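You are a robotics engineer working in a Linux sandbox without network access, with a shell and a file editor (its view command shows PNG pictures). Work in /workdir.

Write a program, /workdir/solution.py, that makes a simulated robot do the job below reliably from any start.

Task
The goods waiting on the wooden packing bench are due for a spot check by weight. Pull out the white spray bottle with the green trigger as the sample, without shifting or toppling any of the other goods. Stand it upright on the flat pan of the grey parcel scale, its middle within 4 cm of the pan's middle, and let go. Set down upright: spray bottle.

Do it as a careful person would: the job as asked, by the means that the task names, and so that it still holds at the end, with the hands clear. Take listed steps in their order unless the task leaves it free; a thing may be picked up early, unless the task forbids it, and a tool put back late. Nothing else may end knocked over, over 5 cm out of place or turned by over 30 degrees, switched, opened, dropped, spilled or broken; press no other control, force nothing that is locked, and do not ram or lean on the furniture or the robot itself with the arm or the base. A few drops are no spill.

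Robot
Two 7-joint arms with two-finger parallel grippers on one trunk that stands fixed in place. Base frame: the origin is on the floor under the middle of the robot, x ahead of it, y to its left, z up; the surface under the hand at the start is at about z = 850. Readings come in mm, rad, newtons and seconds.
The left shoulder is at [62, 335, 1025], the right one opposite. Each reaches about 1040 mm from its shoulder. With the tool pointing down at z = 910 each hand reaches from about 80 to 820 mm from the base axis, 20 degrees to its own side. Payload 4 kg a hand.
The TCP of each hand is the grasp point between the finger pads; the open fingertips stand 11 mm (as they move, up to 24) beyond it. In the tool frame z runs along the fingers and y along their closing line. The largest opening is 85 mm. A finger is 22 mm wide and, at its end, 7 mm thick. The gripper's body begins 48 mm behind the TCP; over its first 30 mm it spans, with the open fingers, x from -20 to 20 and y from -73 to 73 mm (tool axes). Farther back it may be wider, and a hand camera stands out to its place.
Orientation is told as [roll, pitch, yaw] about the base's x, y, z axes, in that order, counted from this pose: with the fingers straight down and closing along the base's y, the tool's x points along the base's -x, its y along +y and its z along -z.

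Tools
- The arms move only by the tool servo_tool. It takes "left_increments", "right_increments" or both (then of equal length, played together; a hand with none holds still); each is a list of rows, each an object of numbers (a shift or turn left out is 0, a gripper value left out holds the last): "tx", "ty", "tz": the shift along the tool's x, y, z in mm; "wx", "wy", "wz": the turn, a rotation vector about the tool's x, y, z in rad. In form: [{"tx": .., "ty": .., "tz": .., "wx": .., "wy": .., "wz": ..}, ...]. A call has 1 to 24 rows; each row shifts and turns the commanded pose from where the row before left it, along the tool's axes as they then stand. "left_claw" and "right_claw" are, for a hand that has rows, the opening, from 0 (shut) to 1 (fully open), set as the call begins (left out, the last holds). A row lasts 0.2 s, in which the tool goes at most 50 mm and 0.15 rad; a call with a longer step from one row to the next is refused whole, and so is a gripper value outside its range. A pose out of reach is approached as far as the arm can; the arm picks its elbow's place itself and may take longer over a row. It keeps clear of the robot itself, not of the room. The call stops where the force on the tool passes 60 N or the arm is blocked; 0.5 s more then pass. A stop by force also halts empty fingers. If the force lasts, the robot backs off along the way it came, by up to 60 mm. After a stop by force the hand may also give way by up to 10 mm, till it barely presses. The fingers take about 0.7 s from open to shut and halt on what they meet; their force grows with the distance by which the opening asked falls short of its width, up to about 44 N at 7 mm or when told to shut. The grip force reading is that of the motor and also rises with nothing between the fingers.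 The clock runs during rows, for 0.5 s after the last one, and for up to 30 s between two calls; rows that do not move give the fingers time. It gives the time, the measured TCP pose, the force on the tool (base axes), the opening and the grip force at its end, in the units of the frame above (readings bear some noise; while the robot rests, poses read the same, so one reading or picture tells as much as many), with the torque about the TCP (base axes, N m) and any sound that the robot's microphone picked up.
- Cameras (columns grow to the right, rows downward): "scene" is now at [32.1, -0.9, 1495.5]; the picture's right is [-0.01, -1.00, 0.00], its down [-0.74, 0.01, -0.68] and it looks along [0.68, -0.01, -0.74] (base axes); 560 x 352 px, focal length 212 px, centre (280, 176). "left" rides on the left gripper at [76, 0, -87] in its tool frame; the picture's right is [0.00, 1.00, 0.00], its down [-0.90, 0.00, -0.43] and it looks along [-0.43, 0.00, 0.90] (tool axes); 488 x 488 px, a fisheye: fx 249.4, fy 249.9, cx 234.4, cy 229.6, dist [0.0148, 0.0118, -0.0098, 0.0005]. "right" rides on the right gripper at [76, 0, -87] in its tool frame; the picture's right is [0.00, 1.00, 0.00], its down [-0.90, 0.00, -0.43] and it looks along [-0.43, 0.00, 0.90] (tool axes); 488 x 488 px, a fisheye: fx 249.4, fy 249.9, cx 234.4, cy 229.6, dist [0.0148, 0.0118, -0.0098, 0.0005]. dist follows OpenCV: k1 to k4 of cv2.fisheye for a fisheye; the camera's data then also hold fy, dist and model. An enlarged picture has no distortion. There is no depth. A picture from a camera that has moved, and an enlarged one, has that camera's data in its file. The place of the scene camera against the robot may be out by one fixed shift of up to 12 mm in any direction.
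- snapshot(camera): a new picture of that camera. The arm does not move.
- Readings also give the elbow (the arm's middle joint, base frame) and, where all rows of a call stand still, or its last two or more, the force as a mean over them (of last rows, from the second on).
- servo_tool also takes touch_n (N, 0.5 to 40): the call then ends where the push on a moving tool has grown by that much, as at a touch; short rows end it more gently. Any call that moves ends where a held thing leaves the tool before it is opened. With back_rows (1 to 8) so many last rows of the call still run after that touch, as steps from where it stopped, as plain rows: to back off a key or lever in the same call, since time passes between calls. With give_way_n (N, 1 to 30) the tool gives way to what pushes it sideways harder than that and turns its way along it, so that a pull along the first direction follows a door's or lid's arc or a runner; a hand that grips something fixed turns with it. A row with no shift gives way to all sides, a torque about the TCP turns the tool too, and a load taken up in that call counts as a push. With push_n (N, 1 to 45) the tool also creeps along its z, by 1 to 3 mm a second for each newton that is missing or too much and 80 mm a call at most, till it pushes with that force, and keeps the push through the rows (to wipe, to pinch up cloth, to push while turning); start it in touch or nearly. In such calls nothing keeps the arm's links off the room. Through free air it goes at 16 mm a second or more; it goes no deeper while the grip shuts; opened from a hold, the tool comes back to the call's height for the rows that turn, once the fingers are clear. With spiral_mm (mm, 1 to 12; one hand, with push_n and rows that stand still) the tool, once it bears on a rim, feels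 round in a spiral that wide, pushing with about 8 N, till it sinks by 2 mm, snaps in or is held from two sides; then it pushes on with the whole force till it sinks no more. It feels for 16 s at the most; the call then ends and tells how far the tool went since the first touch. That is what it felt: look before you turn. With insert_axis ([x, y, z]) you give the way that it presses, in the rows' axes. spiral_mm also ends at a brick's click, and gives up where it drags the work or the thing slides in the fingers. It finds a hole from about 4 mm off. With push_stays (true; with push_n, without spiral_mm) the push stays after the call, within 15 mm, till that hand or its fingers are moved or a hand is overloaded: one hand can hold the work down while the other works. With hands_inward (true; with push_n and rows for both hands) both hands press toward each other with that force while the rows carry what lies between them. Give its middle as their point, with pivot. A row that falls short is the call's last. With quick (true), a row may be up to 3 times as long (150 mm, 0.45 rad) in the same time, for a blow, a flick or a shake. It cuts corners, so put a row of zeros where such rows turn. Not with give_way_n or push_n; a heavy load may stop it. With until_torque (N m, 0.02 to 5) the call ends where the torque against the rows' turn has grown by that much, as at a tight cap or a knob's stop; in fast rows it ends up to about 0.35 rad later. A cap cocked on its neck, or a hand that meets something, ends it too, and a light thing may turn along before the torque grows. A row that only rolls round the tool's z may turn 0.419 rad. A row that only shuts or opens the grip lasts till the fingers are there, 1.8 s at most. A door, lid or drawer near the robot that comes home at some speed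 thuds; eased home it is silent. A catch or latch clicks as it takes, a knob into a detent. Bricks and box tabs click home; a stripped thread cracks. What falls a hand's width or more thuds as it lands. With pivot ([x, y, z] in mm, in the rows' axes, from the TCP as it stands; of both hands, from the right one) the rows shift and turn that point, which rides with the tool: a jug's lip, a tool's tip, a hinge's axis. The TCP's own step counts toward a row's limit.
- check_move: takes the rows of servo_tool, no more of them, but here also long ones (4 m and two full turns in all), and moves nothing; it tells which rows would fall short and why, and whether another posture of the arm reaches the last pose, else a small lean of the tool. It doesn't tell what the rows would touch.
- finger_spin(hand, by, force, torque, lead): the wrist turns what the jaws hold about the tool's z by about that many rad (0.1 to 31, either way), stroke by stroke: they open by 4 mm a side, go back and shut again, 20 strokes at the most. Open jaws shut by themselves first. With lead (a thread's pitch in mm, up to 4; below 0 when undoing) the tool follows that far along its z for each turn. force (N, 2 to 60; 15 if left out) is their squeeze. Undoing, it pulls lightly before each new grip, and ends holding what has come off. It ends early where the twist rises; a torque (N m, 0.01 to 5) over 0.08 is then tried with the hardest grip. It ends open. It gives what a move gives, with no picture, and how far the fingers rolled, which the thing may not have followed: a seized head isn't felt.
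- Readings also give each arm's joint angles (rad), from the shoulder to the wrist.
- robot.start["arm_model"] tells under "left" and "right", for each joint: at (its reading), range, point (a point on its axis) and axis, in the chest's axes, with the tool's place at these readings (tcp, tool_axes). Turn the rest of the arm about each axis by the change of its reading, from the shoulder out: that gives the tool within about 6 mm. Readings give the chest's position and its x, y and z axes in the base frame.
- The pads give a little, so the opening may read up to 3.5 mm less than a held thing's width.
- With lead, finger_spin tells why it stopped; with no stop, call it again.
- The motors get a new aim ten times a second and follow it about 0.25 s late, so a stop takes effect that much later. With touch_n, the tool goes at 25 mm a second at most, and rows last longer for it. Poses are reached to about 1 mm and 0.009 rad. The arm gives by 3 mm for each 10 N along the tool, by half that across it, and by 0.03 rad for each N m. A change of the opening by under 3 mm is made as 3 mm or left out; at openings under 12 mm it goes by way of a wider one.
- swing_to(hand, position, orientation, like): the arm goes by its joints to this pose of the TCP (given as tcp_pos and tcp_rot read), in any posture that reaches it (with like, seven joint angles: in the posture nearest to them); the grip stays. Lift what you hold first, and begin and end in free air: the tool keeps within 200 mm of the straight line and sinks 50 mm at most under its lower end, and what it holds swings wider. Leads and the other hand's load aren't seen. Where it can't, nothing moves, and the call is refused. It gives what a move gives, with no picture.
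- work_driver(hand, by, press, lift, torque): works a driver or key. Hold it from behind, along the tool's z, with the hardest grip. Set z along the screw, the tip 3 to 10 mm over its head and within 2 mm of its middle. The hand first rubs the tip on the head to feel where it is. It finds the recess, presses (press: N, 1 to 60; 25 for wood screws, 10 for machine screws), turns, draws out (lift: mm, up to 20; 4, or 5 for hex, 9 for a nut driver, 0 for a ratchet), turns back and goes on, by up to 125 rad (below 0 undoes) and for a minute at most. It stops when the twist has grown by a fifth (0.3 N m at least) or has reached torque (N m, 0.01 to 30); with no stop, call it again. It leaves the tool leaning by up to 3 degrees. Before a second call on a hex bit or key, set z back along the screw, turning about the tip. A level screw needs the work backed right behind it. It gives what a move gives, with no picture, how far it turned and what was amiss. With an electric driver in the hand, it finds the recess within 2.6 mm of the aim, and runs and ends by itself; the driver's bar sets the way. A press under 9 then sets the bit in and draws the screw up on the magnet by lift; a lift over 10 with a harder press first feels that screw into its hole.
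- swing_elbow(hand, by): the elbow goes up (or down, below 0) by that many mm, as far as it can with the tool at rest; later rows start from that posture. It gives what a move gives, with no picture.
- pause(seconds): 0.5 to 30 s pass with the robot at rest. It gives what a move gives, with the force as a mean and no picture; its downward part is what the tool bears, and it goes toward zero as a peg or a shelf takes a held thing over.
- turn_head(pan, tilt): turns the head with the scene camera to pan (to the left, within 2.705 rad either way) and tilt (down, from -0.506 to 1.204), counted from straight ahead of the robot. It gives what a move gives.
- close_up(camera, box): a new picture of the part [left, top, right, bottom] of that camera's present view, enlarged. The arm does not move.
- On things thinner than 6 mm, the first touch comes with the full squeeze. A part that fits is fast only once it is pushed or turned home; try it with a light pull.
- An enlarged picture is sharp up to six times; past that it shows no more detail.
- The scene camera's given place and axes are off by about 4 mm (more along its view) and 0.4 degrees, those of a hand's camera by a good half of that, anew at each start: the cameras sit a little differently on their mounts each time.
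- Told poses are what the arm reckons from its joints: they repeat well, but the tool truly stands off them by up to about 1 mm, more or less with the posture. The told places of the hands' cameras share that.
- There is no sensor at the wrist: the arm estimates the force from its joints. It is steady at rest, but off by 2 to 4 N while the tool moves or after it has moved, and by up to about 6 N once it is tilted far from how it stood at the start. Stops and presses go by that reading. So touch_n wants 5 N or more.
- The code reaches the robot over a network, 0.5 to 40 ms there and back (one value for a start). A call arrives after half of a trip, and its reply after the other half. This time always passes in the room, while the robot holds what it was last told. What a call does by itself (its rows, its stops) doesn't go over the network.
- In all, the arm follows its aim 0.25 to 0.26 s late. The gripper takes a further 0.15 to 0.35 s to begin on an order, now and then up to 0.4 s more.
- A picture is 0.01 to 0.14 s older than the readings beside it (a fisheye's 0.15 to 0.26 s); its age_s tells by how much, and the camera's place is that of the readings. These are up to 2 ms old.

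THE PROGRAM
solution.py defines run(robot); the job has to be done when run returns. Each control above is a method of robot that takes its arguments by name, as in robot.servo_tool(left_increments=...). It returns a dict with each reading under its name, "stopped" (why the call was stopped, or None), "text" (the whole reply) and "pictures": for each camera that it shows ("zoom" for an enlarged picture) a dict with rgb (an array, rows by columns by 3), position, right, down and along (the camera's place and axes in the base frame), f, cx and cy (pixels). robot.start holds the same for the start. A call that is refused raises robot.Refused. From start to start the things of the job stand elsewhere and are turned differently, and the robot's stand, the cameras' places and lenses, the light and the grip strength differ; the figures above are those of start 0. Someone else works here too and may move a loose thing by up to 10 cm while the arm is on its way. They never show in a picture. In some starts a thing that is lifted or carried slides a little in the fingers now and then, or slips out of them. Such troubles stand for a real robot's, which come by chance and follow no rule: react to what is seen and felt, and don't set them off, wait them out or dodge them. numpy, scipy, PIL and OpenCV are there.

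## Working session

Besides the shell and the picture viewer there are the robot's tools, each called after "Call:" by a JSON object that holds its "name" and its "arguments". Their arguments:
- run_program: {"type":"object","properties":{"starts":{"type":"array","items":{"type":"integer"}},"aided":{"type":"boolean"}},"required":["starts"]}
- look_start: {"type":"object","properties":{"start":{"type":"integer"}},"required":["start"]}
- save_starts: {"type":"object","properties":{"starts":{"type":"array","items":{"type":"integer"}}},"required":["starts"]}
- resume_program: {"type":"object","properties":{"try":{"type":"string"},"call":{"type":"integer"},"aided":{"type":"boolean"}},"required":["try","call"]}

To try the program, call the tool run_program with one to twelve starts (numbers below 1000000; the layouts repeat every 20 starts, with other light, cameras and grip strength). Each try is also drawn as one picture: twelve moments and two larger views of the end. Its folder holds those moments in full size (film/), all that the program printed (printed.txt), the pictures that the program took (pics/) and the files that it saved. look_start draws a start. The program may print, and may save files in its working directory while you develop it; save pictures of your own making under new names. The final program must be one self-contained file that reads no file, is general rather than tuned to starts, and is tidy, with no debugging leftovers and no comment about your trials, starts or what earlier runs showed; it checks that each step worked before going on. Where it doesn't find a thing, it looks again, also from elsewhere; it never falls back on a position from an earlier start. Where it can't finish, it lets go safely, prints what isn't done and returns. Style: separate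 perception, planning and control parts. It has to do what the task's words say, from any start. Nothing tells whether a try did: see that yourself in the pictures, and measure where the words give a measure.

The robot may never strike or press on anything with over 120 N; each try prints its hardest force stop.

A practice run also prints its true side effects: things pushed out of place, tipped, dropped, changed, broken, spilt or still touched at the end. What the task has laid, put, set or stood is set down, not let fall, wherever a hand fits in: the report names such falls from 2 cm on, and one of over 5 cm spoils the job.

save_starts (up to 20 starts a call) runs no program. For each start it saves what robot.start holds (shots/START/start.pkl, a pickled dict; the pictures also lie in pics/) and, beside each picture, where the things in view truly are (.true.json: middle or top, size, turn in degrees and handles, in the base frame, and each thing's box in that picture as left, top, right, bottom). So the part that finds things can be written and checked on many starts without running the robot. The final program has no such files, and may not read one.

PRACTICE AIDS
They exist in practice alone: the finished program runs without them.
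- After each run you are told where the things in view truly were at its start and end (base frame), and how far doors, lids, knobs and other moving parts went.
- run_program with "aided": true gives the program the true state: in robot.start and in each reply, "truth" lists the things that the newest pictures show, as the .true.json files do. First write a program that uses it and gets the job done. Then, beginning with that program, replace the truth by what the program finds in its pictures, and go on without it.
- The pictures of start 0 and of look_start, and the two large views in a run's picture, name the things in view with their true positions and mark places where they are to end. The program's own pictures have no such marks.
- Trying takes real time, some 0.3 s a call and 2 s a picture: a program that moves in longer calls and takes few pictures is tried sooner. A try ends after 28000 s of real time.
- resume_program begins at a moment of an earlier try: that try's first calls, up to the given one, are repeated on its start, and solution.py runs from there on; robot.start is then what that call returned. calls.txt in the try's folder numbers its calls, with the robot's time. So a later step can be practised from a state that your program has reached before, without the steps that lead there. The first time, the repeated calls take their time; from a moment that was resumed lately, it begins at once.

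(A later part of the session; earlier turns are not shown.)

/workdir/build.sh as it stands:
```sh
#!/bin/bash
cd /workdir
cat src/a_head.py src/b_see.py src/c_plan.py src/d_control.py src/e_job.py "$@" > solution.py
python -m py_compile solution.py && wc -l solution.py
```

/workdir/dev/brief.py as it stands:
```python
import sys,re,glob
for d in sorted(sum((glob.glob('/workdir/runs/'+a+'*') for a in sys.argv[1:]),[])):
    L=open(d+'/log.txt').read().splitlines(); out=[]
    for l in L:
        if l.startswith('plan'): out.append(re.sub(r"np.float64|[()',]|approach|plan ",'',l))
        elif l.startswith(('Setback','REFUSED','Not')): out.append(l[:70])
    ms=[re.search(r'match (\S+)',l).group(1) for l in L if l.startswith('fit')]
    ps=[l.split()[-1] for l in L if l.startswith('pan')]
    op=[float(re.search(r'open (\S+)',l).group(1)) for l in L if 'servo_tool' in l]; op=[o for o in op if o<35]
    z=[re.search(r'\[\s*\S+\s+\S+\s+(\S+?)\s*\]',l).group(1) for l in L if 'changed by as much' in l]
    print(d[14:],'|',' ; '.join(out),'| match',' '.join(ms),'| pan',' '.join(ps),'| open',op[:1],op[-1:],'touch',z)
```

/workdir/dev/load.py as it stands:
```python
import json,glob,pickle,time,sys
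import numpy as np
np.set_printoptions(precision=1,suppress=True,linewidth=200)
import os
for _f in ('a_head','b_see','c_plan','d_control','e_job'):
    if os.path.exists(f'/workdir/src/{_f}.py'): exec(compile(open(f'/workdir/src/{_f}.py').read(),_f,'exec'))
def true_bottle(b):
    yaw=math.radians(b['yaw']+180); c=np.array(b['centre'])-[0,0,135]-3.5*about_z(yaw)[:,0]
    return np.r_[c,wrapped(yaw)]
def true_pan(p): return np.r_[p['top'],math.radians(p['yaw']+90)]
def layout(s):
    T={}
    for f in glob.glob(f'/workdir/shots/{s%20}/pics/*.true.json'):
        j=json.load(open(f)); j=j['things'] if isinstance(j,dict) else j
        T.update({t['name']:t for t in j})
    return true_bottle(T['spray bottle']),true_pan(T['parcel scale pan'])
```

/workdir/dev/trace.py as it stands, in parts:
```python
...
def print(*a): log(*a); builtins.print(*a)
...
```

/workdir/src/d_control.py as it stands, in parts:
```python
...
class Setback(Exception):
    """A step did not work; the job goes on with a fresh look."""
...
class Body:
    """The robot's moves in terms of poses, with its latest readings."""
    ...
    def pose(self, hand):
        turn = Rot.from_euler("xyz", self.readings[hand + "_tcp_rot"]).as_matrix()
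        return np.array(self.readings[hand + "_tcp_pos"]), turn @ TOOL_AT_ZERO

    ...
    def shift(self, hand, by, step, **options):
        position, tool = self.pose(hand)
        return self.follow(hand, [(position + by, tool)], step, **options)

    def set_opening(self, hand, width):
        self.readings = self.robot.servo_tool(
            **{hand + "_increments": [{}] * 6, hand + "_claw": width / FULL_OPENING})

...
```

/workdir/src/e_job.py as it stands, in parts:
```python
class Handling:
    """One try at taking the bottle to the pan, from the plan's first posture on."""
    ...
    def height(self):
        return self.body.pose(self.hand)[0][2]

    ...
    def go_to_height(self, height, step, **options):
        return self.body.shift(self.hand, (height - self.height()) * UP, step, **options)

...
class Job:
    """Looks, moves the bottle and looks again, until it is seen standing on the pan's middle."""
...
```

```bash
cd /workdir && python dev/brief.py 017; for r in 016_start14 017_start14 017_start16 017_start27; do echo == $r; grep -E "^true|servo" runs/$r/log.txt | sed -n '8,30p' | cut -c1-125 | sed 's/servo_tool//'; done
```

```text
017_start14 | left 1.29  -90 end -91 2 | match 0.71 0.64 | pan 0.8 0.4 0.57 0.69 | open [32.5] [28.9] touch ['1149.7']
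017_start16 | left 0.93  24 end -85 2 | match 0.71 0.72 | pan 0.68 0.39 0.54 0.6 | open [31.6] [29.2] touch ['1152.2']
017_start27 | right 0.71  24 end 67 2 | match 0.72 0.68 | pan 0.76 0.34 0.44 0.59 | open [31.9] [32.4] touch ['1146.5']
== 016_start14
true [421.5  66.5 850.   -0.1]
    left 39.7 [ 421.7   64.9 1042. ] [-43.8  89.7  38.1] F [-2.3, -1.7, 4.5] open 30.4 
    left 42.2 [ 420.7   64.6 1186.5] [-26.6  89.5  55.2] F [-4.1, -2.6, -7.9] open 30.4 
    left 47.7 [ 640.6 -162.5 1185.2] [ 18.8  89.2 106.9] F [-4.3, -1.9, -6.5] open 29.1 
    left 49.2 [ 677.1 -200.6 1184.2] [ 5.1 89.1 94.3] F [-3.9, -2.7, -6.1] open 29.1 
    left 50.1 [ 677.2 -200.4 1168. ] [ 4.9 89.1 94.1] F [-3.6, -3.1, -6.6] open 29.1 
    left 51.8 [ 677.  -200.  1152.3] [ 0.4 89.2 89.6] F [-3.7, -2.8, -2.7] open 29.1 stopped in row 6 (left hand): 
    left 53.9 [ 677.3 -199.8 1152.1] [ 0.9 89.3 90. ] F [-3.0, -1.9, -1.1] open 35.6 
    left 55.2 [ 676.4 -200.5 1141.6] [ 7.2 89.3 96.4] F [-3.0, -2.6, 1.5] open 35.6 
    left 57.3 [ 676.5 -200.4 1142.5] [ 8.4 89.3 97.6] F [-2.9, -2.5, 1.4] open 44.7 
    left 59.5 [ 678.4  -84.8 1144.3] [ 7.9 89.3 97.1] F [-3.2, -2.2, 1.4] open 44.7 
    left 61.8 [ 679.1  -84.6 1144.4] [ 7.9 89.3 97.1] F [-3.5, -1.9, 1.2] open 84.8 
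    left 63.6 [ 678.8  -85.3 1287.2] [ 2.9 89.1 92. ] F [-4.0, -2.6, 1.8] open 84.8 
true [ 673.5 -196.5  955.     0.1]
== 017_start14
true [422.6  65.6 850.   -0.2]
    left 39.4 [ 419.1   45.8 1042.4] [ 173.5   90.  -104.2] F [-3.1, -3.0, 3.1] open 32.5 
    left 41.9 [ 419.1   45.6 1185.5] [-6.6 89.2 75.5] F [-3.0, -2.9, -7.6] open 29.6 
    left 48.0 [ 639.2 -180.1 1187.8] [ 4.8 89.1 92.7] F [-4.2, -2.0, -6.8] open 28.9 
    left 49.3 [ 675.9 -218.2 1186.2] [ 14.3  89.2 103.2] F [-4.7, -2.8, -6.6] open 28.9 
    left 50.2 [ 675.7 -217.4 1167.6] [ 18.9  89.2 107.8] F [-3.9, -3.6, -6.7] open 28.9 
    left 52.0 [ 676.1 -218.3 1149.7] [ 8.9 89.1 97.8] F [-3.5, -3.1, -2.5] open 28.9 stopped in row 7 (left hand): 
    left 54.0 [ 676.2 -217.9 1148.5] [ 20.3  89.5 109.2] F [-3.5, -2.0, -4.0] open 36.4 
    left 55.1 [ 676.4 -217.2 1145.9] [-21.7  89.3  67.2] F [-1.5, -2.2, 4.1] open 35.9 
    left 57.2 [ 676.1 -217.3 1143.6] [-7.5 89.1 81.4] F [-1.8, -1.8, 4.6] open 43.9 
    left 60.0 [ 678.7 -103.7 1143.9] [ 1.3 89.3 90.2] F [-3.3, -1.4, 1.7] open 43.9 
    left 62.4 [ 678.7 -103.6 1143.9] [ 2.6 89.3 91.4] F [-3.3, -1.2, 1.8] open 85.3 
    left 64.1 [ 678.  -103.6 1286.5] [ 4.  89.1 92.8] F [-3.2, -2.5, 0.3] open 85.3 
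true [ 680.6 -188.2  955.    -0.2]
== 017_start16
true [364.1 245.8 850.   -2.2]
    left 32.9 [ 358.8  227.9 1042.6] [ 8.2 89.4 81.1] F [0.8, -0.1, -0.8] open 31.6 
    left 35.4 [ 359.1  228.1 1186.5] [-37.3  89.4  35.8] F [1.5, 0.0, -7.9] open 29.9 
    left 40.8 [ 633.1  -69.9 1184.6] [ 28.5  89.5 120.3] F [1.4, 0.3, -7.5] open 29.2 
    left 42.9 [ 678.1 -119.  1185.5] [ 12.1  89.3 106.9] F [2.2, -0.9, -8.9] open 29.2 
    left 43.8 [ 677.7 -118.2 1166.6] [ 21.9  89.3 116.6] F [1.5, -1.0, -7.6] open 29.2 
    left 45.4 [ 678.2 -119.3 1152.2] [  5.8  89.2 100.6] F [2.4, -1.8, -2.8] open 29.2 stopped in row 6 (left hand)
    left 48.2 [ 678.2 -119.4 1152.1] [  7.   89.2 101.7] F [1.8, -1.3, 0.3] open 36.0 
    left 49.6 [ 678.3 -119.2 1141.4] [ 4.1 89.2 98.8] F [2.2, -1.1, 0.9] open 36.0 
    left 51.7 [ 678.2 -119.2 1141.4] [ 4.7 89.2 99.4] F [2.3, -1.1, 1.1] open 44.0 
    left 53.8 [ 668.2   -4.4 1143.3] [ 2.3 89.2 97. ] F [2.3, -0.7, 1.1] open 44.0 
    left 56.1 [ 668.9   -4.3 1143.2] [ 0.  89.2 94.8] F [2.3, -0.5, 0.7] open 85.2 
    left 57.8 [ 668.9   -4.3 1287.2] [ 0.9 89.  95.6] F [2.5, -1.3, 1.6] open 85.2 
true [ 679.  -101.6  955.    -1.3]
== 017_start27
true [320.8 199.5 850.    1.5]
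    right 37.7 [ 313.6  217.1 1041.7] [-23.8  89.5 -98. ] F [-0.4, -0.8, 0.1] open 31.9 
    right 40.2 [ 313.8  216.5 1186.8] [ 41.6  89.2 -32.5] F [1.2, -1.5, -9.6] open 32.4 
    right 45.6 [ 629.6  -77.7 1186.4] [   6.7   89.4 -100.4] F [2.1, -2.3, -7.6] open 32.4 
    right 46.9 [ 682.  -128.1 1186.3] [   2.4   89.6 -110.4] F [0.4, -2.2, -7.9] open 32.4 
    right 47.8 [ 682.1 -128.1 1166.5] [  -8.6   89.5 -121.4] F [1.9, -1.8, -6.4] open 32.4 
    right 49.6 [ 681.5 -127.9 1146.5] [   2.    89.4 -110.8] F [3.3, -3.6, -3.9] open 32.4 stopped in row 7 (right 
    right 51.8 [ 681.5 -127.9 1146.5] [   1.2   89.4 -111.6] F [2.7, -2.6, -0.9] open 36.0 
    right 52.7 [ 681.9 -127.8 1141.9] [   0.4   89.4 -112.4] F [2.8, -3.5, 1.3] open 36.0 
    right 54.8 [ 681.9 -127.8 1141.9] [   0.2   89.4 -112.6] F [2.7, -3.3, 1.5] open 43.9 
    right 56.9 [ 636.8 -234.5 1143.5] [   3.7   89.4 -109.2] F [1.5, -0.7, 0.0] open 43.9 
    right 59.4 [ 636.8 -234.5 1143.3] [   2.5   89.4 -110.4] F [1.7, -0.7, 0.0] open 85.2 
    right 61.1 [ 637.1 -233.8 1286.8] [   0.4   89.2 -112.4] F [2.4, -1.4, -1.1] open 85.2 
true [ 675.2 -144.   955.     1. ]
```

```bash
cd /workdir && cat > dev/faults.py <<'EOF'
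_run2=run
def run(robot):
    x=round([t for t in robot.start['truth'] if t['name']=='spray bottle'][0]['centre'][0])
    mode=MODES[min(MODES,key=lambda k:abs(k-x))]; print('mode',mode); n={'b':0,'p':0,'c':0}
    fb,fs,mv,vs=Job.find_bottle,Job.find_scale,Handling.move,Job.views
    if mode[0]=='bottle':
        def f(self):
            fb(self); n['b']+=1
            if n['b']==1: self.bottle=self.bottle+mode[1]
        Job.find_bottle=f
    if mode[0]=='pan':
        def f(self):
            fs(self); n['p']+=1
            if n['p']==1: self.pan=self.pan+mode[1]; self.pan_as_seen=self.pan_as_seen+mode[1]
        Job.find_scale=f
    if mode[0] in('stop','drop'):
        def f(self,poses,step):
            if len(poses)>5 and n['c']==0:
                n['c']=1; mv(self,poses[:mode[1]],step)
                if mode[0]=='drop':
                    self.go_to_height(self.height()-mode[2],10); self.body.set_opening(self.hand,44); self.body.shift(self.hand,-60*self.body.pose(self.hand)[1][:,2],15); self.body.set_opening(self.hand,0)
                raise Setback('injected')
            mv(self,poses,step)
        Handling.move=f
    if mode[0]=='blind':
        pic=Body.picture
        def f(self,camera):
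            v=pic(self,camera)
            if camera=='scene' and n['c']<mode[1]: n['c']+=1; v=dict(v,rgb=v['rgb']*0+90)
            return v
        Body.picture=f
    _run2(robot)
EOF
./build.sh dev/trace.py <(echo "MODES={302:('bottle',[70,-70,0,0.5]),425:('pan',[-50,70,0,0]),363:('stop',6),320:('blind',12),511:('drop',12,30),573:('bottle',[-25,20,0,-0.2])}") dev/faults.py
```

```text
858 solution.py
```

Call:
{"name": "run_program", "arguments": {"starts": [80,94,96,87,83,85], "aided": true}}

```text
start 80: the program ran to its end; ended at 103 s after 51 calls; force stops 0; side effects: none; picture: runs/018_start80/film.png
truly, at the start (base frame, mm): spray bottle middle [302.0, 165.0, 985.0], turned 92.0 degrees; parcel scale pan top [675.0, -150.0, 955.0], turned -90.0 degrees; spray bottle trigger middle [303.0, 128.0, 1075.0], turned to -0.0 degrees (shut 0.0, open 20.0); glue stick middle [340.0, 40.0, 898.0], turned -90.0 degrees; parcel scale tare button middle [456.0, -210.0, 914.0], slid to -0.0 (shut 0.0, open 2.0); label roll middle [340.0, 330.0, 902.0], turned -90.0 degrees; packing tape roll middle [340.0, -80.0, 874.0], turned -90.0 degrees; print key middle [622.0, 225.0, 951.0], slid to -0.0 (shut 0.0, open 2.0); printer power key middle [622.0, 335.0, 951.0], slid to -0.0 (shut 0.0, open 2.0)
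truly, at the end (base frame, mm): spray bottle middle [683.0, -149.0, 1090.0], turned 99.0 degrees; parcel scale pan top [675.0, -150.0, 955.0], turned -90.0 degrees; unlabelled parcel middle [370.0, 483.0, 885.0], turned -90.0 degrees; label roll middle [340.0, 330.0, 902.0], turned -90.0 degrees; marker pen middle [480.0, -570.0, 859.0], turned -10.0 degrees; pick-up card middle [380.0, -420.0, 850.0], turned -86.0 degrees; sponge middle [520.0, 600.0, 866.0]; rubber stamp middle [540.0, -400.0, 889.0], turned -82.0 degrees
truly, parts that move: spray bottle trigger turns from 0 (shut) to 20 (open) degrees: -0 at the start, -0 to -0 on the way, -0 at the end; parcel scale tare button slides from 0 (shut) to 2 (open) mm: -0 at the start, -0 to -0 on the way, -0 at the end; print key slides from 0 (shut) to 2 (open) mm: -0 at the start, -0 to -0 on the way, -0 at the end; printer power key slides from 0 (shut) to 2 (open) mm: -0 at the start, -0 to -0 on the way, -0 at the end; printer lid turns from 0 (shut) to 100 (open) degrees: -0 at the start, -0 to -0 on the way, -0 at the end; ink pad lid turns from 0 (shut) to 170 (open) degrees: 170 at the start, 170 to 170 on the way, 170 at the end
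mode ('bottle', [70, -70, 0, 0.5])
Setback: the bottle is not where it was expected
Done: the bottle stands 3 mm from the pan's middle.

start 94: the program ran to its end; ended at 137 s after 68 calls; force stops 0; side effects: none; picture: runs/018_start94/film.png
truly, at the start (base frame, mm): spray bottle middle [425.0, 66.0, 985.0], turned 172.0 degrees; parcel scale pan top [675.0, -200.0, 955.0], turned -90.0 degrees; spray bottle trigger middle [462.0, 61.0, 1075.0], turned to -0.0 degrees (shut 0.0, open 20.0); glue stick middle [340.0, -10.0, 898.0], turned -90.0 degrees; parcel scale tare button middle [456.0, -260.0, 914.0], slid to -0.0 (shut 0.0, open 2.0); packing tape roll middle [340.0, -130.0, 874.0], turned -90.0 degrees; label roll middle [340.0, 280.0, 902.0], turned -90.0 degrees; print key middle [622.0, 175.0, 951.0], slid to -0.0 (shut 0.0, open 2.0); printer power key middle [622.0, 285.0, 951.0], slid to -0.0 (shut 0.0, open 2.0); parcel scale middle [655.0, -200.0, 1060.0], turned -90.0 degrees
truly, at the end (base frame, mm): spray bottle middle [678.0, -205.0, 1090.0], turned 162.0 degrees; parcel scale pan top [675.0, -200.0, 955.0], turned -90.0 degrees; unlabelled parcel middle [370.0, 432.0, 885.0], turned -90.0 degrees; pick-up card middle [380.0, -470.0, 850.0], turned -86.0 degrees; sponge middle [520.0, 550.0, 866.0]; rubber stamp middle [540.0, -450.0, 889.0], turned -82.0 degrees; marker pen middle [480.0, -620.0, 859.0], turned -10.0 degrees; label roll middle [340.0, 280.0, 902.0], turned -90.0 degrees
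truly, parts that move: spray bottle trigger turns from 0 (shut) to 20 (open) degrees: -0 at the start, -0 to -0 on the way, -0 at the end; parcel scale tare button slides from 0 (shut) to 2 (open) mm: -0 at the start, -0 to -0 on the way, -0 at the end; print key slides from 0 (shut) to 2 (open) mm: -0 at the start, -0 to -0 on the way, -0 at the end; printer power key slides from 0 (shut) to 2 (open) mm: -0 at the start, -0 to -0 on the way, -0 at the end; printer lid turns from 0 (shut) to 100 (open) degrees: -0 at the start, -0 to -0 on the way, -0 at the end; ink pad lid turns from 0 (shut) to 170 (open) degrees: 170 at the start, 170 to 170 on the way, 170 at the end
mode ('pan', [-50, 70, 0, 0])
Done: the bottle stands 1 mm from the pan's middle.

start 96: the program ran to its end; ended at 139 s after 69 calls; force stops 0; side effects: none; picture: runs/018_start96/film.png
truly, at the start (base frame, mm): spray bottle middle [363.0, 244.0, 985.0], turned 49.0 degrees; parcel scale pan top [675.0, -100.0, 955.0], turned -90.0 degrees; spray bottle trigger middle [340.0, 216.0, 1075.0], turned to -0.0 degrees (shut 0.0, open 20.0); parcel scale tare button middle [456.0, -160.0, 914.0], slid to -0.0 (shut 0.0, open 2.0); packing tape roll middle [340.0, -30.0, 874.0], turned -90.0 degrees; glue stick middle [340.0, 90.0, 898.0], turned -90.0 degrees; label roll middle [340.0, 380.0, 902.0], turned -90.0 degrees; parcel scale middle [655.0, -100.0, 1060.0], turned -90.0 degrees; print key middle [622.0, 275.0, 951.0], slid to -0.0 (shut 0.0, open 2.0)
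truly, at the end (base frame, mm): spray bottle middle [675.0, -95.0, 1090.0], turned -10.0 degrees; parcel scale pan top [675.0, -100.0, 955.0], turned -90.0 degrees; unlabelled parcel middle [370.0, 532.0, 885.0], turned -90.0 degrees; label roll middle [340.0, 380.0, 902.0], turned -90.0 degrees; marker pen middle [480.0, -520.0, 859.0], turned -10.0 degrees
truly, parts that move: spray bottle trigger turns from 0 (shut) to 20 (open) degrees: -0 at the start, -0 to -0 on the way, -0 at the end; parcel scale tare button slides from 0 (shut) to 2 (open) mm: -0 at the start, -0 to -0 on the way, -0 at the end; print key slides from 0 (shut) to 2 (open) mm: -0 at the start, -0 to -0 on the way, -0 at the end; printer power key slides from 0 (shut) to 2 (open) mm: -0 at the start, -0 to -0 on the way, -0 at the end; printer lid turns from 0 (shut) to 100 (open) degrees: -0 at the start, -0 to -0 on the way, -0 at the end; ink pad lid turns from 0 (shut) to 170 (open) degrees: 170 at the start, 170 to 170 on the way, 170 at the end
mode ('stop', 6)
Setback: injected
Done: the bottle stands 1 mm from the pan's middle.

start 87: the program ran to its end; ended at 198 s after 103 calls; force stops 0; side effects: none; picture: runs/018_start87/film.png
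truly, at the start (base frame, mm): spray bottle middle [320.0, 201.0, 985.0], turned -98.0 degrees; parcel scale pan top [675.0, -150.0, 955.0], turned -90.0 degrees; spray bottle trigger middle [325.0, 238.0, 1075.0], turned to -0.0 degrees (shut 0.0, open 20.0); parcel scale tare button middle [456.0, -210.0, 914.0], slid to -0.0 (shut 0.0, open 2.0); glue stick middle [340.0, 40.0, 898.0], turned -90.0 degrees; packing tape roll middle [340.0, -80.0, 874.0], turned -90.0 degrees; label roll middle [340.0, 330.0, 902.0], turned -90.0 degrees; print key middle [622.0, 225.0, 951.0], slid to -0.0 (shut 0.0, open 2.0); printer power key middle [622.0, 335.0, 951.0], slid to -0.0 (shut 0.0, open 2.0); parcel scale middle [655.0, -150.0, 1060.0], turned -90.0 degrees; unlabelled parcel middle [370.0, 482.0, 885.0], turned -90.0 degrees; pick-up card middle [380.0, -420.0, 850.0], turned -86.0 degrees
truly, at the end (base frame, mm): spray bottle middle [675.0, -142.0, 1090.0], turned 164.0 degrees; parcel scale pan top [675.0, -150.0, 955.0], turned -90.0 degrees; unlabelled parcel middle [370.0, 482.0, 885.0], turned -90.0 degrees; label roll middle [340.0, 330.0, 902.0], turned -90.0 degrees; marker pen middle [480.0, -570.0, 859.0], turned -10.0 degrees; pick-up card middle [380.0, -420.0, 850.0], turned -86.0 degrees; sponge middle [520.0, 600.0, 866.0]; rubber stamp middle [540.0, -400.0, 889.0], turned -82.0 degrees
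truly, parts that move: spray bottle trigger turns from 0 (shut) to 20 (open) degrees: -0 at the start, -0 to -0 on the way, -0 at the end; parcel scale tare button slides from 0 (shut) to 2 (open) mm: -0 at the start, -0 to -0 on the way, -0 at the end; print key slides from 0 (shut) to 2 (open) mm: -0 at the start, -0 to -0 on the way, -0 at the end; printer power key slides from 0 (shut) to 2 (open) mm: -0 at the start, -0 to -0 on the way, -0 at the end; printer lid turns from 0 (shut) to 100 (open) degrees: -0 at the start, -0 to -0 on the way, -0 at the end; ink pad lid turns from 0 (shut) to 170 (open) degrees: 170 at the start, 170 to 170 on the way, 170 at the end
mode ('blind', 12)
Setback: the bottle is not where it was expected
Done: the bottle stands 3 mm from the pan's middle.

start 83: the program ran to its end; ended at 162 s after 77 calls; force stops 0; side effects: none; picture: runs/018_start83/film.png
truly, at the start (base frame, mm): spray bottle middle [511.0, 168.0, 985.0], turned -29.0 degrees; parcel scale pan top [725.0, -100.0, 955.0], turned -90.0 degrees; spray bottle trigger middle [479.0, 186.0, 1075.0], turned to -0.0 degrees (shut 0.0, open 20.0); parcel scale tare button middle [506.0, -160.0, 914.0], slid to -0.0 (shut 0.0, open 2.0); glue stick middle [390.0, 90.0, 898.0], turned -90.0 degrees; packing tape roll middle [390.0, -30.0, 874.0], turned -90.0 degrees; label roll middle [390.0, 380.0, 902.0], turned -90.0 degrees; pick-up card middle [430.0, -370.0, 850.0], turned -86.0 degrees; print key middle [672.0, 275.0, 951.0], slid to -0.0 (shut 0.0, open 2.0)
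truly, at the end (base frame, mm): spray bottle middle [717.0, -102.0, 1090.0], turned 6.0 degrees; unlabelled parcel middle [420.0, 532.0, 885.0], turned -90.0 degrees; label roll middle [390.0, 380.0, 902.0], turned -90.0 degrees; marker pen middle [530.0, -520.0, 859.0], turned -10.0 degrees
truly, parts that move: spray bottle trigger turns from 0 (shut) to 20 (open) degrees: -0 at the start, -0 to -0 on the way, -0 at the end; parcel scale tare button slides from 0 (shut) to 2 (open) mm: -0 at the start, -0 to -0 on the way, -0 at the end; print key slides from 0 (shut) to 2 (open) mm: -0 at the start, -0 to -0 on the way, -0 at the end; printer lid turns from 0 (shut) to 100 (open) degrees: -0 at the start, -0 to -0 on the way, -0 at the end; printer power key slides from 0 (shut) to 2 (open) mm: -0 at the start, -0 to -0 on the way, -0 at the end; ink pad lid turns from 0 (shut) to 170 (open) degrees: 170 at the start, 170 to 170 on the way, 170 at the end
mode ('drop', 12, 30)
Setback: injected
Done: the bottle stands 1 mm from the pan's middle.

start 85: the program ran to its end; ended at 89 s after 39 calls; force stops 0; side effects: none; picture: runs/018_start85/film.png
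truly, at the start (base frame, mm): spray bottle middle [574.0, 171.0, 985.0], turned 173.0 degrees; parcel scale pan top [675.0, -100.0, 955.0], turned -90.0 degrees; unlabelled parcel middle [370.0, 532.0, 885.0], turned -90.0 degrees; parcel scale tare button middle [456.0, -160.0, 914.0], slid to -0.0 (shut 0.0, open 2.0); label roll middle [340.0, 380.0, 902.0], turned -90.0 degrees; packing tape roll middle [340.0, -30.0, 874.0], turned -90.0 degrees; glue stick middle [340.0, 90.0, 898.0], turned -90.0 degrees; sponge middle [520.0, 650.0, 866.0]; parcel scale middle [655.0, -100.0, 1060.0], turned -90.0 degrees
truly, at the end (base frame, mm): spray bottle middle [676.0, -107.0, 1090.0], turned 174.0 degrees; unlabelled parcel middle [370.0, 532.0, 885.0], turned -90.0 degrees; label roll middle [340.0, 380.0, 902.0], turned -90.0 degrees; marker pen middle [480.0, -520.0, 859.0], turned -10.0 degrees; pick-up card middle [380.0, -370.0, 850.0], turned -86.0 degrees
truly, parts that move: parcel scale tare button slides from 0 (shut) to 2 (open) mm: -0 at the start, -0 to -0 on the way, -0 at the end; printer power key slides from 0 (shut) to 2 (open) mm: -0 at the start, -0 to -0 on the way, -0 at the end; spray bottle trigger turns from 0 (shut) to 20 (open) degrees: -0 at the start, -0 to -0 on the way, -0 at the end; print key slides from 0 (shut) to 2 (open) mm: -0 at the start, -0 to -0 on the way, -0 at the end; printer lid turns from 0 (shut) to 100 (open) degrees: -0 at the start, -0 to -0 on the way, -0 at the end; ink pad lid turns from 0 (shut) to 170 (open) degrees: 170 at the start, 170 to 170 on the way, 170 at the end
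mode ('bottle', [-25, 20, 0, -0.2])
Done: the bottle stands 1 mm from the pan's middle.
```

```bash
cd /workdir && grep -E "^(fit|plan|pan|Set|Done|Not|REF)" runs/018_start87/log.txt; ls runs/018_start87/pics/*.png | xargs -n1 basename | tr '\n' ' '; python dev/brief.py 018 | cut -c1-260
```

```text
pan [ 522.3 -603.6  955. ] -42 0.26
pan [ 914.4 -306.1  955. ] -9 0.23
pan [914.8 303.2 955. ] 9 0.24
pan [ 844.8 -584.3  955. ] -12 0.25
pan [ 558.4 -563.5  955. ] -42 0.28
pan [ 677. -147.  955.] 0 0.47
pan [ 674. -147.  955.] 0 0.43
pan [ 674. -150.  955.] 0 0.36
pan [ 674. -147.  955.] 0 0.47
fit left [321.9 203.6 850. ] 81.9 rating 2527 match 0.62 err [2.3 6.  0. ]
plan ('right', np.float64(0.15), 'approach', 60, 'end', 67, 2)
fit right [322.  197.6 850. ] 81.6 rating 3253 match 0.65 err [2.5 0.1 0. ]
fit right [323.3 196.5 850. ] 81.7 rating 4880 match 0.68 err [ 3.8 -1.   0. ]
fit right [323.6 196.1 850. ] 82.6 rating 4875 match 0.75 err [ 4.1 -1.5  0. ]
fit right [322.3 196.9 850. ] 81.7 rating 5165 match 0.78 err [ 1.8 -0.6  0. ]
fit right [302.2 207.2 850. ] 65.2 rating 2357 match 0.53 err [ 3.7 -0.3  0. ]
Setback: the bottle is not where it was expected
pan [ 522.3 -603.6  955. ] -42 0.26
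pan [ 914.4 -306.1  955. ] -9 0.24
pan [ 677. -150.  955.] 0 0.75
fit scene [297.7 210.4 850. ] 47.0 rating 2511 match 0.66 err [-0.9  2.9  0. ]
plan ('right', np.float64(1.29), 'approach', 80, 'end', 67, 2)
fit right [297.8 206.6 850. ] 47.7 rating 3375 match 0.68 err [-0.8 -0.9  0. ]
fit right [300.4 204.7 850. ] 45.4 rating 5648 match 0.79 err [ 1.8 -2.7  0. ]
fit right [301.4 204.1 850. ] 46.2 rating 5760 match 0.8 err [ 2.9 -3.4  0. ]
fit right [299.1 208.3 850. ] 43.5 rating 5431 match 0.77 err [0.5 0.8 0. ]
fit right [ 669.9 -142.4  955. ] -15.8 rating 3682 match 0.71 err [-1.7 -1.4  0. ]
pan [ 671. -153.  955.] 0 0.64
fit scene [ 674.8 -144.7  955. ] -15.7 rating 2666 match 0.66 err [ 3.2 -3.7  0. ]
Done: the bottle stands 3 mm from the pan's middle.
000_left.png 000_right.png 000_scene.png 005_scene.png 007_scene.png 009_scene.png 011_scene.png 013_scene.png 016_left.png 020_right.png 022_scene.png 024_scene.png 026_scene.png 028_scene.png 030_scene.png 032_left.png 033_zoom.png 038_right.png 041_right.png 044_right.png 047_right.png 075_right.png 081_scene.png 083_scene.png 085_scene.png 087_scene.png 088_zoom.png 092_right.png 094_right.png 098_right.png 100_right.png 116_right.png 120_scene.png 122_scene.png 123_zoom.png 018_start80 | left 0.7  -70 end -88 2 ; Setback: the bottle is not where it was expected ; left 0.72  -12 end -88 2 | match 0.78 0.05 0.78 0.57 0.65 0.65 0.62 0.55 0.7 | pan 0.79 0.37 0.56 0.8 0.64 | open [29.7] [29.1] touch ['1152.6']
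018_start83 | right 0.98  -70 end 70 2 ; Setback: injected ; left 1.34  90 end -83 2 | match 0.72 0.74 0.77 0.78 0.81 0.74 0.7 0.66 0.7 0.72 0.75 0.73 | pan 0.75 0.3 0.44 0.75 0.66 | open [30.0] [30.0] touch ['1067.7', '1068.2', '1068.1', '1146.6']
018_start85 | left 1.31  -80 end -85 2 | match 0.69 0.72 0.75 0.79 0.77 0.73 0.64 | pan 0.77 0.1 0.47 0.65 | open [30.0] [30.0] touch ['1147.8']
018_start87 | right 0.15  60 end 67 2 ; Setback: the bottle is not where it was expected ; right 1.29  80 end 67 2 | match 0.62 0.65 0.68 0.75 0.78 0.53 0.66 0.68 0.79 0.8 0.77 0.71 0.66 | pan 0.26 0.23 0.24 0.25 0.28 0.47 0.43 0.36 0.47 0.26 0.24 0.75 0.64 | 
018_start94 | left 1.3  -90 end -90 2 ; right 1.63  80 end 62 2 | match 0.58 0.7 0.74 0.78 0.78 0.69 0.63 0.76 0.78 0.78 0.77 0.77 0.58 | pan 0.78 0.44 0.39 0.66 0.68 | open [30.0] [29.7] touch ['1147.7', '1147.8']
018_start96 | left 0.81  24 end -85 2 ; Setback: injected ; right 0.67  -100 end 71 2 | match 0.74 0.54 0.68 0.72 0.66 0.71 0.76 0.76 0.78 0.81 0.74 0.76 | pan 0.82 0.42 0.5 0.82 0.73 | open [29.9] [29.2] touch ['1047.4', '1152.4']
```

View /workdir/runs/018_start87/film.png

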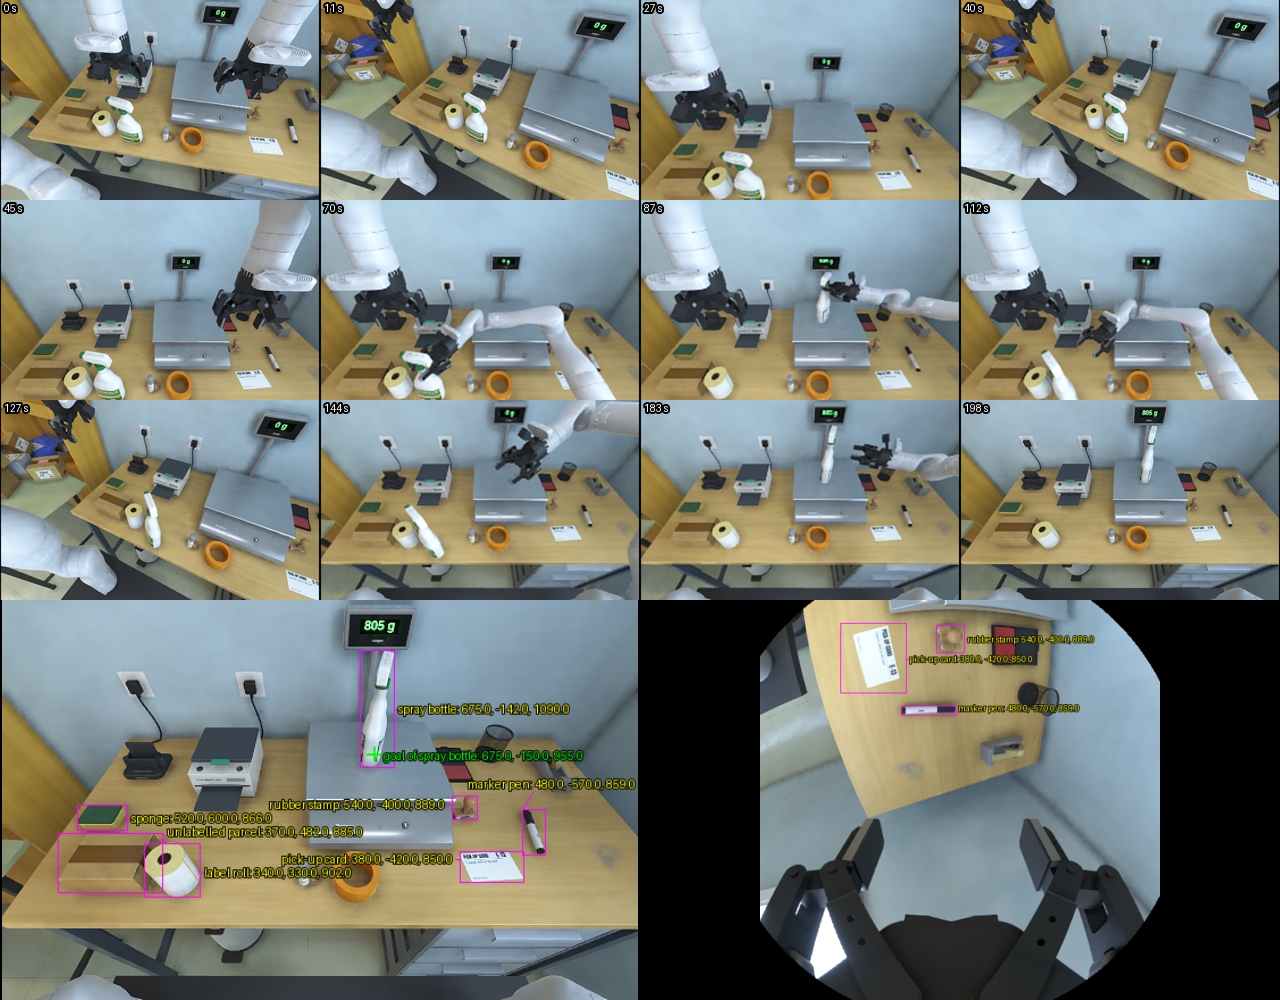

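```bash
cd /workdir && grep -E "servo|^fit" runs/018_start87/log.txt | sed -n '9,42p' | cut -c1-175 | sed 's/servo_tool//'; echo; grep -E "servo|^fit|^Set" runs/018_start83/log.txt | sed -n '9,32p' | cut -c1-175 | sed 's/servo_tool//'
```

```text
fit right [322.3 196.9 850. ] 81.7 rating 5165 match 0.78 err [ 1.8 -0.6  0. ]
    right 73.0 [ 316.9  202.2 1041.7] [  5.3  89.5 -32.4] F [-1.2, -0.6, -0.1] open 29.9 
    right 75.6 [ 318.4  201.6 1176.4] [-11.7  88.1 -49.5] F [-2.2, -0.2, -16.7] open 29.9 
    right 80.9 [ 623.9  -88.9 1187.6] [-79.8  88.9 178. ] F [-0.4, 1.8, -7.9] open 32.3 
    right 82.4 [ 675.5 -139.1 1186.1] [-98.2  88.9 149. ] F [-0.4, 2.1, -8.8] open 32.3 
    right 83.3 [ 675.5 -139.1 1167.1] [-91.8  88.8 155.4] F [0.0, 2.4, -6.2] open 32.3 
    right 84.6 [ 675.5 -138.4 1162.7] [-106.6   89.2  140.6] F [-0.4, 2.6, -3.8] open 32.3 stopped in row 4 (right hand): the force on the tool changed by as much as
    right 85.7 [ 675.3 -138.4 1162.7] [-107.5   89.2  139.8] F [-1.3, 2.3, -3.3] open 32.3 stopped in row 3 (right hand): the force on the tool changed by as much as
    right 86.8 [ 675.5 -138.  1162.8] [-100.2   89.3  147.2] F [-1.7, 2.2, -3.0] open 32.3 stopped in row 3 (right hand): the force on the tool changed by as much as
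    right 87.7 [ 676.1 -138.2 1186.5] [-89.9  88.9 157. ] F [-1.8, 1.0, -9.1] open 32.3 
    right 93.0 [ 315.   200.7 1188.1] [  5.4  89.3 -32.4] F [-0.5, 2.3, -9.1] open 32.3 
    right 96.1 [ 313.9  200.1 1069.2] [ 14.7  89.6 -22.6] F [-2.9, 0.8, 7.3] open 32.3 
    right 97.2 [ 314.2  200.4 1069.1] [ -2.9  90.  -40.1] F [-2.7, 1.9, -3.6] open 32.3 stopped in row 3 (right hand): the force on the tool changed by as much as wa
    right 98.3 [ 314.7  200.1 1069. ] [-12.2  89.9 -49.5] F [-2.5, 1.1, -3.0] open 32.3 stopped in row 3 (right hand): the force on the tool changed by as much as wa
    right 99.3 [ 314.3  200.  1069. ] [ 11.   89.8 -26.3] F [-2.1, 0.8, -2.9] open 32.3 stopped in row 3 (right hand): the force on the tool changed by as much as wa
    right 101.7 [ 313.9  200.  1068.5] [ 23.4  89.6 -13.9] F [-2.1, 0.4, -2.7] open 36.1 
    right 104.4 [ 314.6  199.7 1037.5] [-20.1  89.4 -57.8] F [-2.1, -1.0, 3.0] open 36.3 
    right 107.3 [ 315.   200.1 1036.9] [-20.2  89.4 -57.9] F [-0.5, 0.3, 1.7] open 44.4 
    right 109.5 [ 407.3  129.8 1037.6] [-22.9  89.4 -60.6] F [-2.1, 1.3, 0.2] open 44.4 
    right 111.6 [ 407.2  129.9 1037.6] [-23.4  89.4 -61.2] F [-1.9, 1.1, 0.3] open 85.1 
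    right 113.3 [ 406.1  129.7 1181.7] [-21.6  89.2 -59.3] F [-1.7, 0.6, -2.8] open 85.1 
fit right [302.2 207.2 850. ] 65.2 rating 2357 match 0.53 err [ 3.7 -0.3  0. ]
fit scene [297.7 210.4 850. ] 47.0 rating 2511 match 0.66 err [-0.9  2.9  0. ]
fit right [297.8 206.6 850. ] 47.7 rating 3375 match 0.68 err [-0.8 -0.9  0. ]
    right 148.6 [ 363.3  121.9 1042.4] [ -3.5  89.6 -55.9] F [0.2, 1.8, 1.4] open 85.1 
fit right [300.4 204.7 850. ] 45.4 rating 5648 match 0.79 err [ 1.8 -2.7  0. ]
    right 151.9 [ 363.7  121.5 1042.8] [ -3.2  89.5 -55.6] F [0.1, 1.8, 1.3] open 44.4 
    right 153.1 [ 327.2  168.3 1042.4] [ -8.7  89.6 -62.1] F [-1.6, 0.7, -0.7] open 44.4 
fit right [301.4 204.1 850. ] 46.2 rating 5760 match 0.8 err [ 2.9 -3.4  0. ]
    right 155.9 [ 295.2  211.1 1042.3] [ 18.5  89.3 -35.2] F [-0.5, 0.6, -0.6] open 44.4 
fit right [299.1 208.3 850. ] 43.5 rating 5431 match 0.77 err [0.5 0.8 0. ]
    right 159.2 [ 295.6  211.3 1042.6] [ 13.6  89.3 -40.1] F [0.8, 2.2, 0.2] open 29.9 
    right 161.7 [ 295.8  210.5 1186.3] [ 15.2  89.3 -38.5] F [-1.2, 1.6, -9.7] open 29.3 
    right 167.1 [ 622.8  -89.5 1185.2] [  -4.4   89.4 -109. ] F [-1.1, 2.1, -7.7] open 29.3 

fit right [512.5 163.8 850. ] 149.7 rating 5448 match 0.81 err [-1.6 -2.5  0. ]
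    right 43.4 [ 514.   171.2 1042.2] [ -13.2   89.5 -112.9] F [-1.3, -1.2, 0.4] open 30.0 
    right 45.9 [ 514.1  171.7 1186.7] [ 15.9  89.5 -83.7] F [-1.2, -0.5, -9.5] open 29.6 
    right 49.6 [ 695.   -52.1 1187. ] [   4.8   89.3 -103.7] F [-1.3, -0.2, -10.2] open 29.6 
    right 50.9 [ 695.   -52.6 1157.5] [ -19.2   89.1 -127.7] F [-2.5, 0.4, -8.0] open 29.6 
    right 53.0 [ 695.   -52.5 1158.1] [ -20.6   89.1 -129.1] F [-3.6, 0.4, 0.8] open 44.9 
    right 55.1 [ 676.3 -110.1 1158.7] [ -17.7   89.1 -126.1] F [-2.9, 3.5, 0.0] open 44.9 
    right 57.4 [ 676.5 -110.1 1158.2] [  -9.5   89.2 -117.9] F [-2.8, 2.8, 0.9] open 32.8 
    right 58.3 [ 677.2 -110.5 1185.7] [ -12.8   88.8 -121.1] F [0.2, -0.2, -9.1] open 34.3 
    right 61.6 [ 512.6  173.5 1188.8] [ -11.5   89.7 -111.1] F [-2.9, -2.0, -9.6] open 32.4 
    right 64.8 [ 515.3  172.6 1068.7] [121.   89.7  21.2] F [-1.6, -1.9, 4.0] open 32.4 
    right 65.8 [ 515.   172.5 1067.7] [ -40.8   90.  -140.4] F [-2.5, -1.2, -5.8] open 32.4 stopped in row 3 (right hand): the force on the tool changed by as much a
    right 66.9 [ 515.3  172.  1068.2] [-93.8  90.  166.5] F [-0.1, -0.8, -3.7] open 32.4 stopped in row 3 (right hand): the force on the tool changed by as much as w
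    right 68.0 [ 515.4  172.5 1068.1] [-122.5   90.   137.8] F [-0.7, -0.2, -3.3] open 32.4 stopped in row 3 (right hand): the force on the tool changed by as much a
    right 70.3 [ 515.   172.5 1067.5] [-84.8  90.  175.6] F [-3.4, -0.6, -1.4] open 35.5 
    right 73.0 [ 514.9  171.6 1037.1] [  -0.8   89.6 -100.5] F [-3.4, -1.4, -0.4] open 35.9 
    right 75.2 [ 514.9  171.6 1037.1] [  -2.    89.6 -101.7] F [-3.4, -1.4, -0.4] open 44.1 
    right 77.3 [ 494.8   57.6 1037.3] [  -2.6   89.6 -102.4] F [-1.9, -0.4, -0.7] open 44.1 
    right 79.6 [ 495.3   58.2 1037.6] [  -2.3   89.7 -102. ] F [-1.5, -2.8, -0.7] open 85.0 
    right 81.3 [ 494.2   58.6 1182.6] [  3.6  89.5 -96.2] F [-2.2, 0.9, -0.9] open 85.0 
Setback: injected
fit scene [516.4 191.8 850. ] 178.5 rating 3325 match 0.74 err [-3.1  1.8  0. ]
fit left [518.6 190.9 850. ] 178.4 rating 2906 match 0.7 err [-0.9  1.   0. ]
    left 111.0 [ 521.1  298.3 1042.2] [-9.  89.7 79.2] F [2.7, -3.3, -2.4] open 85.0 
```

```bash
cd /workdir && grep -E "swing_to left" runs/018_start87/log.txt | sed -n '3,6p' | cut -c1-100; ls runs/018_start87/film; python - <<'EOF'
exec(open('/workdir/dev/load.py').read())
for s in range(20): b,p=layout(s); print(s,b[:2],round(math.degrees(b[3])),p[:2],end=' | ')
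EOF
```

```text
   swing_to left 32.1 [ 369.8  518.5 1274.6] [-23.1 -10.2  98.9] F [1.3, -0.3, 1.1] open 85.1 
   swing_to left 48.3 [ 319.1  203.5 1255.9] [0.4 0.3 2.5] F [3.7, 0.9, 1.1] open 85.1 
   swing_to left 116.9 [ 369.4  518.3 1275.2] [-23.2 -10.3  99.3] F [2.8, -2.5, 2.6] open 85.1 
00_0s.png
01_11s.png
02_27s.png
03_40s.png
04_45s.png
05_70s.png
06_87s.png
07_112s.png
08_127s.png
09_144s.png
10_183s.png
11_198s.png
0 [301.9 167.5] -88 [ 675. -150.] | 1 [563.5  96.3] -5 [ 675. -200.] | 2 [221.6 171.4] -100 [ 625. -150.] | 3 [514.1 166.3] 151 [ 725. -100.] | 4 [264.2 101.1] -36 [ 625. -200.] | 5 [569.5 171.4] -6 [ 675. -100.] | 6 [311.8 155.1] -143 [ 675. -200.] | 7 [319.5 197.5] 82 [ 675. -150.] | 8 [292.5 255.8] 65 [ 625. -100.] | 9 [335.  255.3] -73 [ 675. -100.] | 10 [441.2  82.3] 129 [ 675. -200.] | 11 [414.6 144.7] -11 [ 725. -200.] | 12 [311.5 232.8] 176 [ 675. -100.] | 13 [438.7 130.2] -141 [ 725. -200.] | 14 [421.5  66.5] -8 [ 675. -200.] | 15 [414.7 237.5] 85 [ 725. -100.] | 16 [365.3 246.6] -131 [ 675. -100.] | 17 [300.2 179.7] -129 [ 675. -100.] | 18 [232.1 113. ] 58 [ 625. -200.] | 19 [264.9 177.6] -27 [ 625. -200.] | 
```

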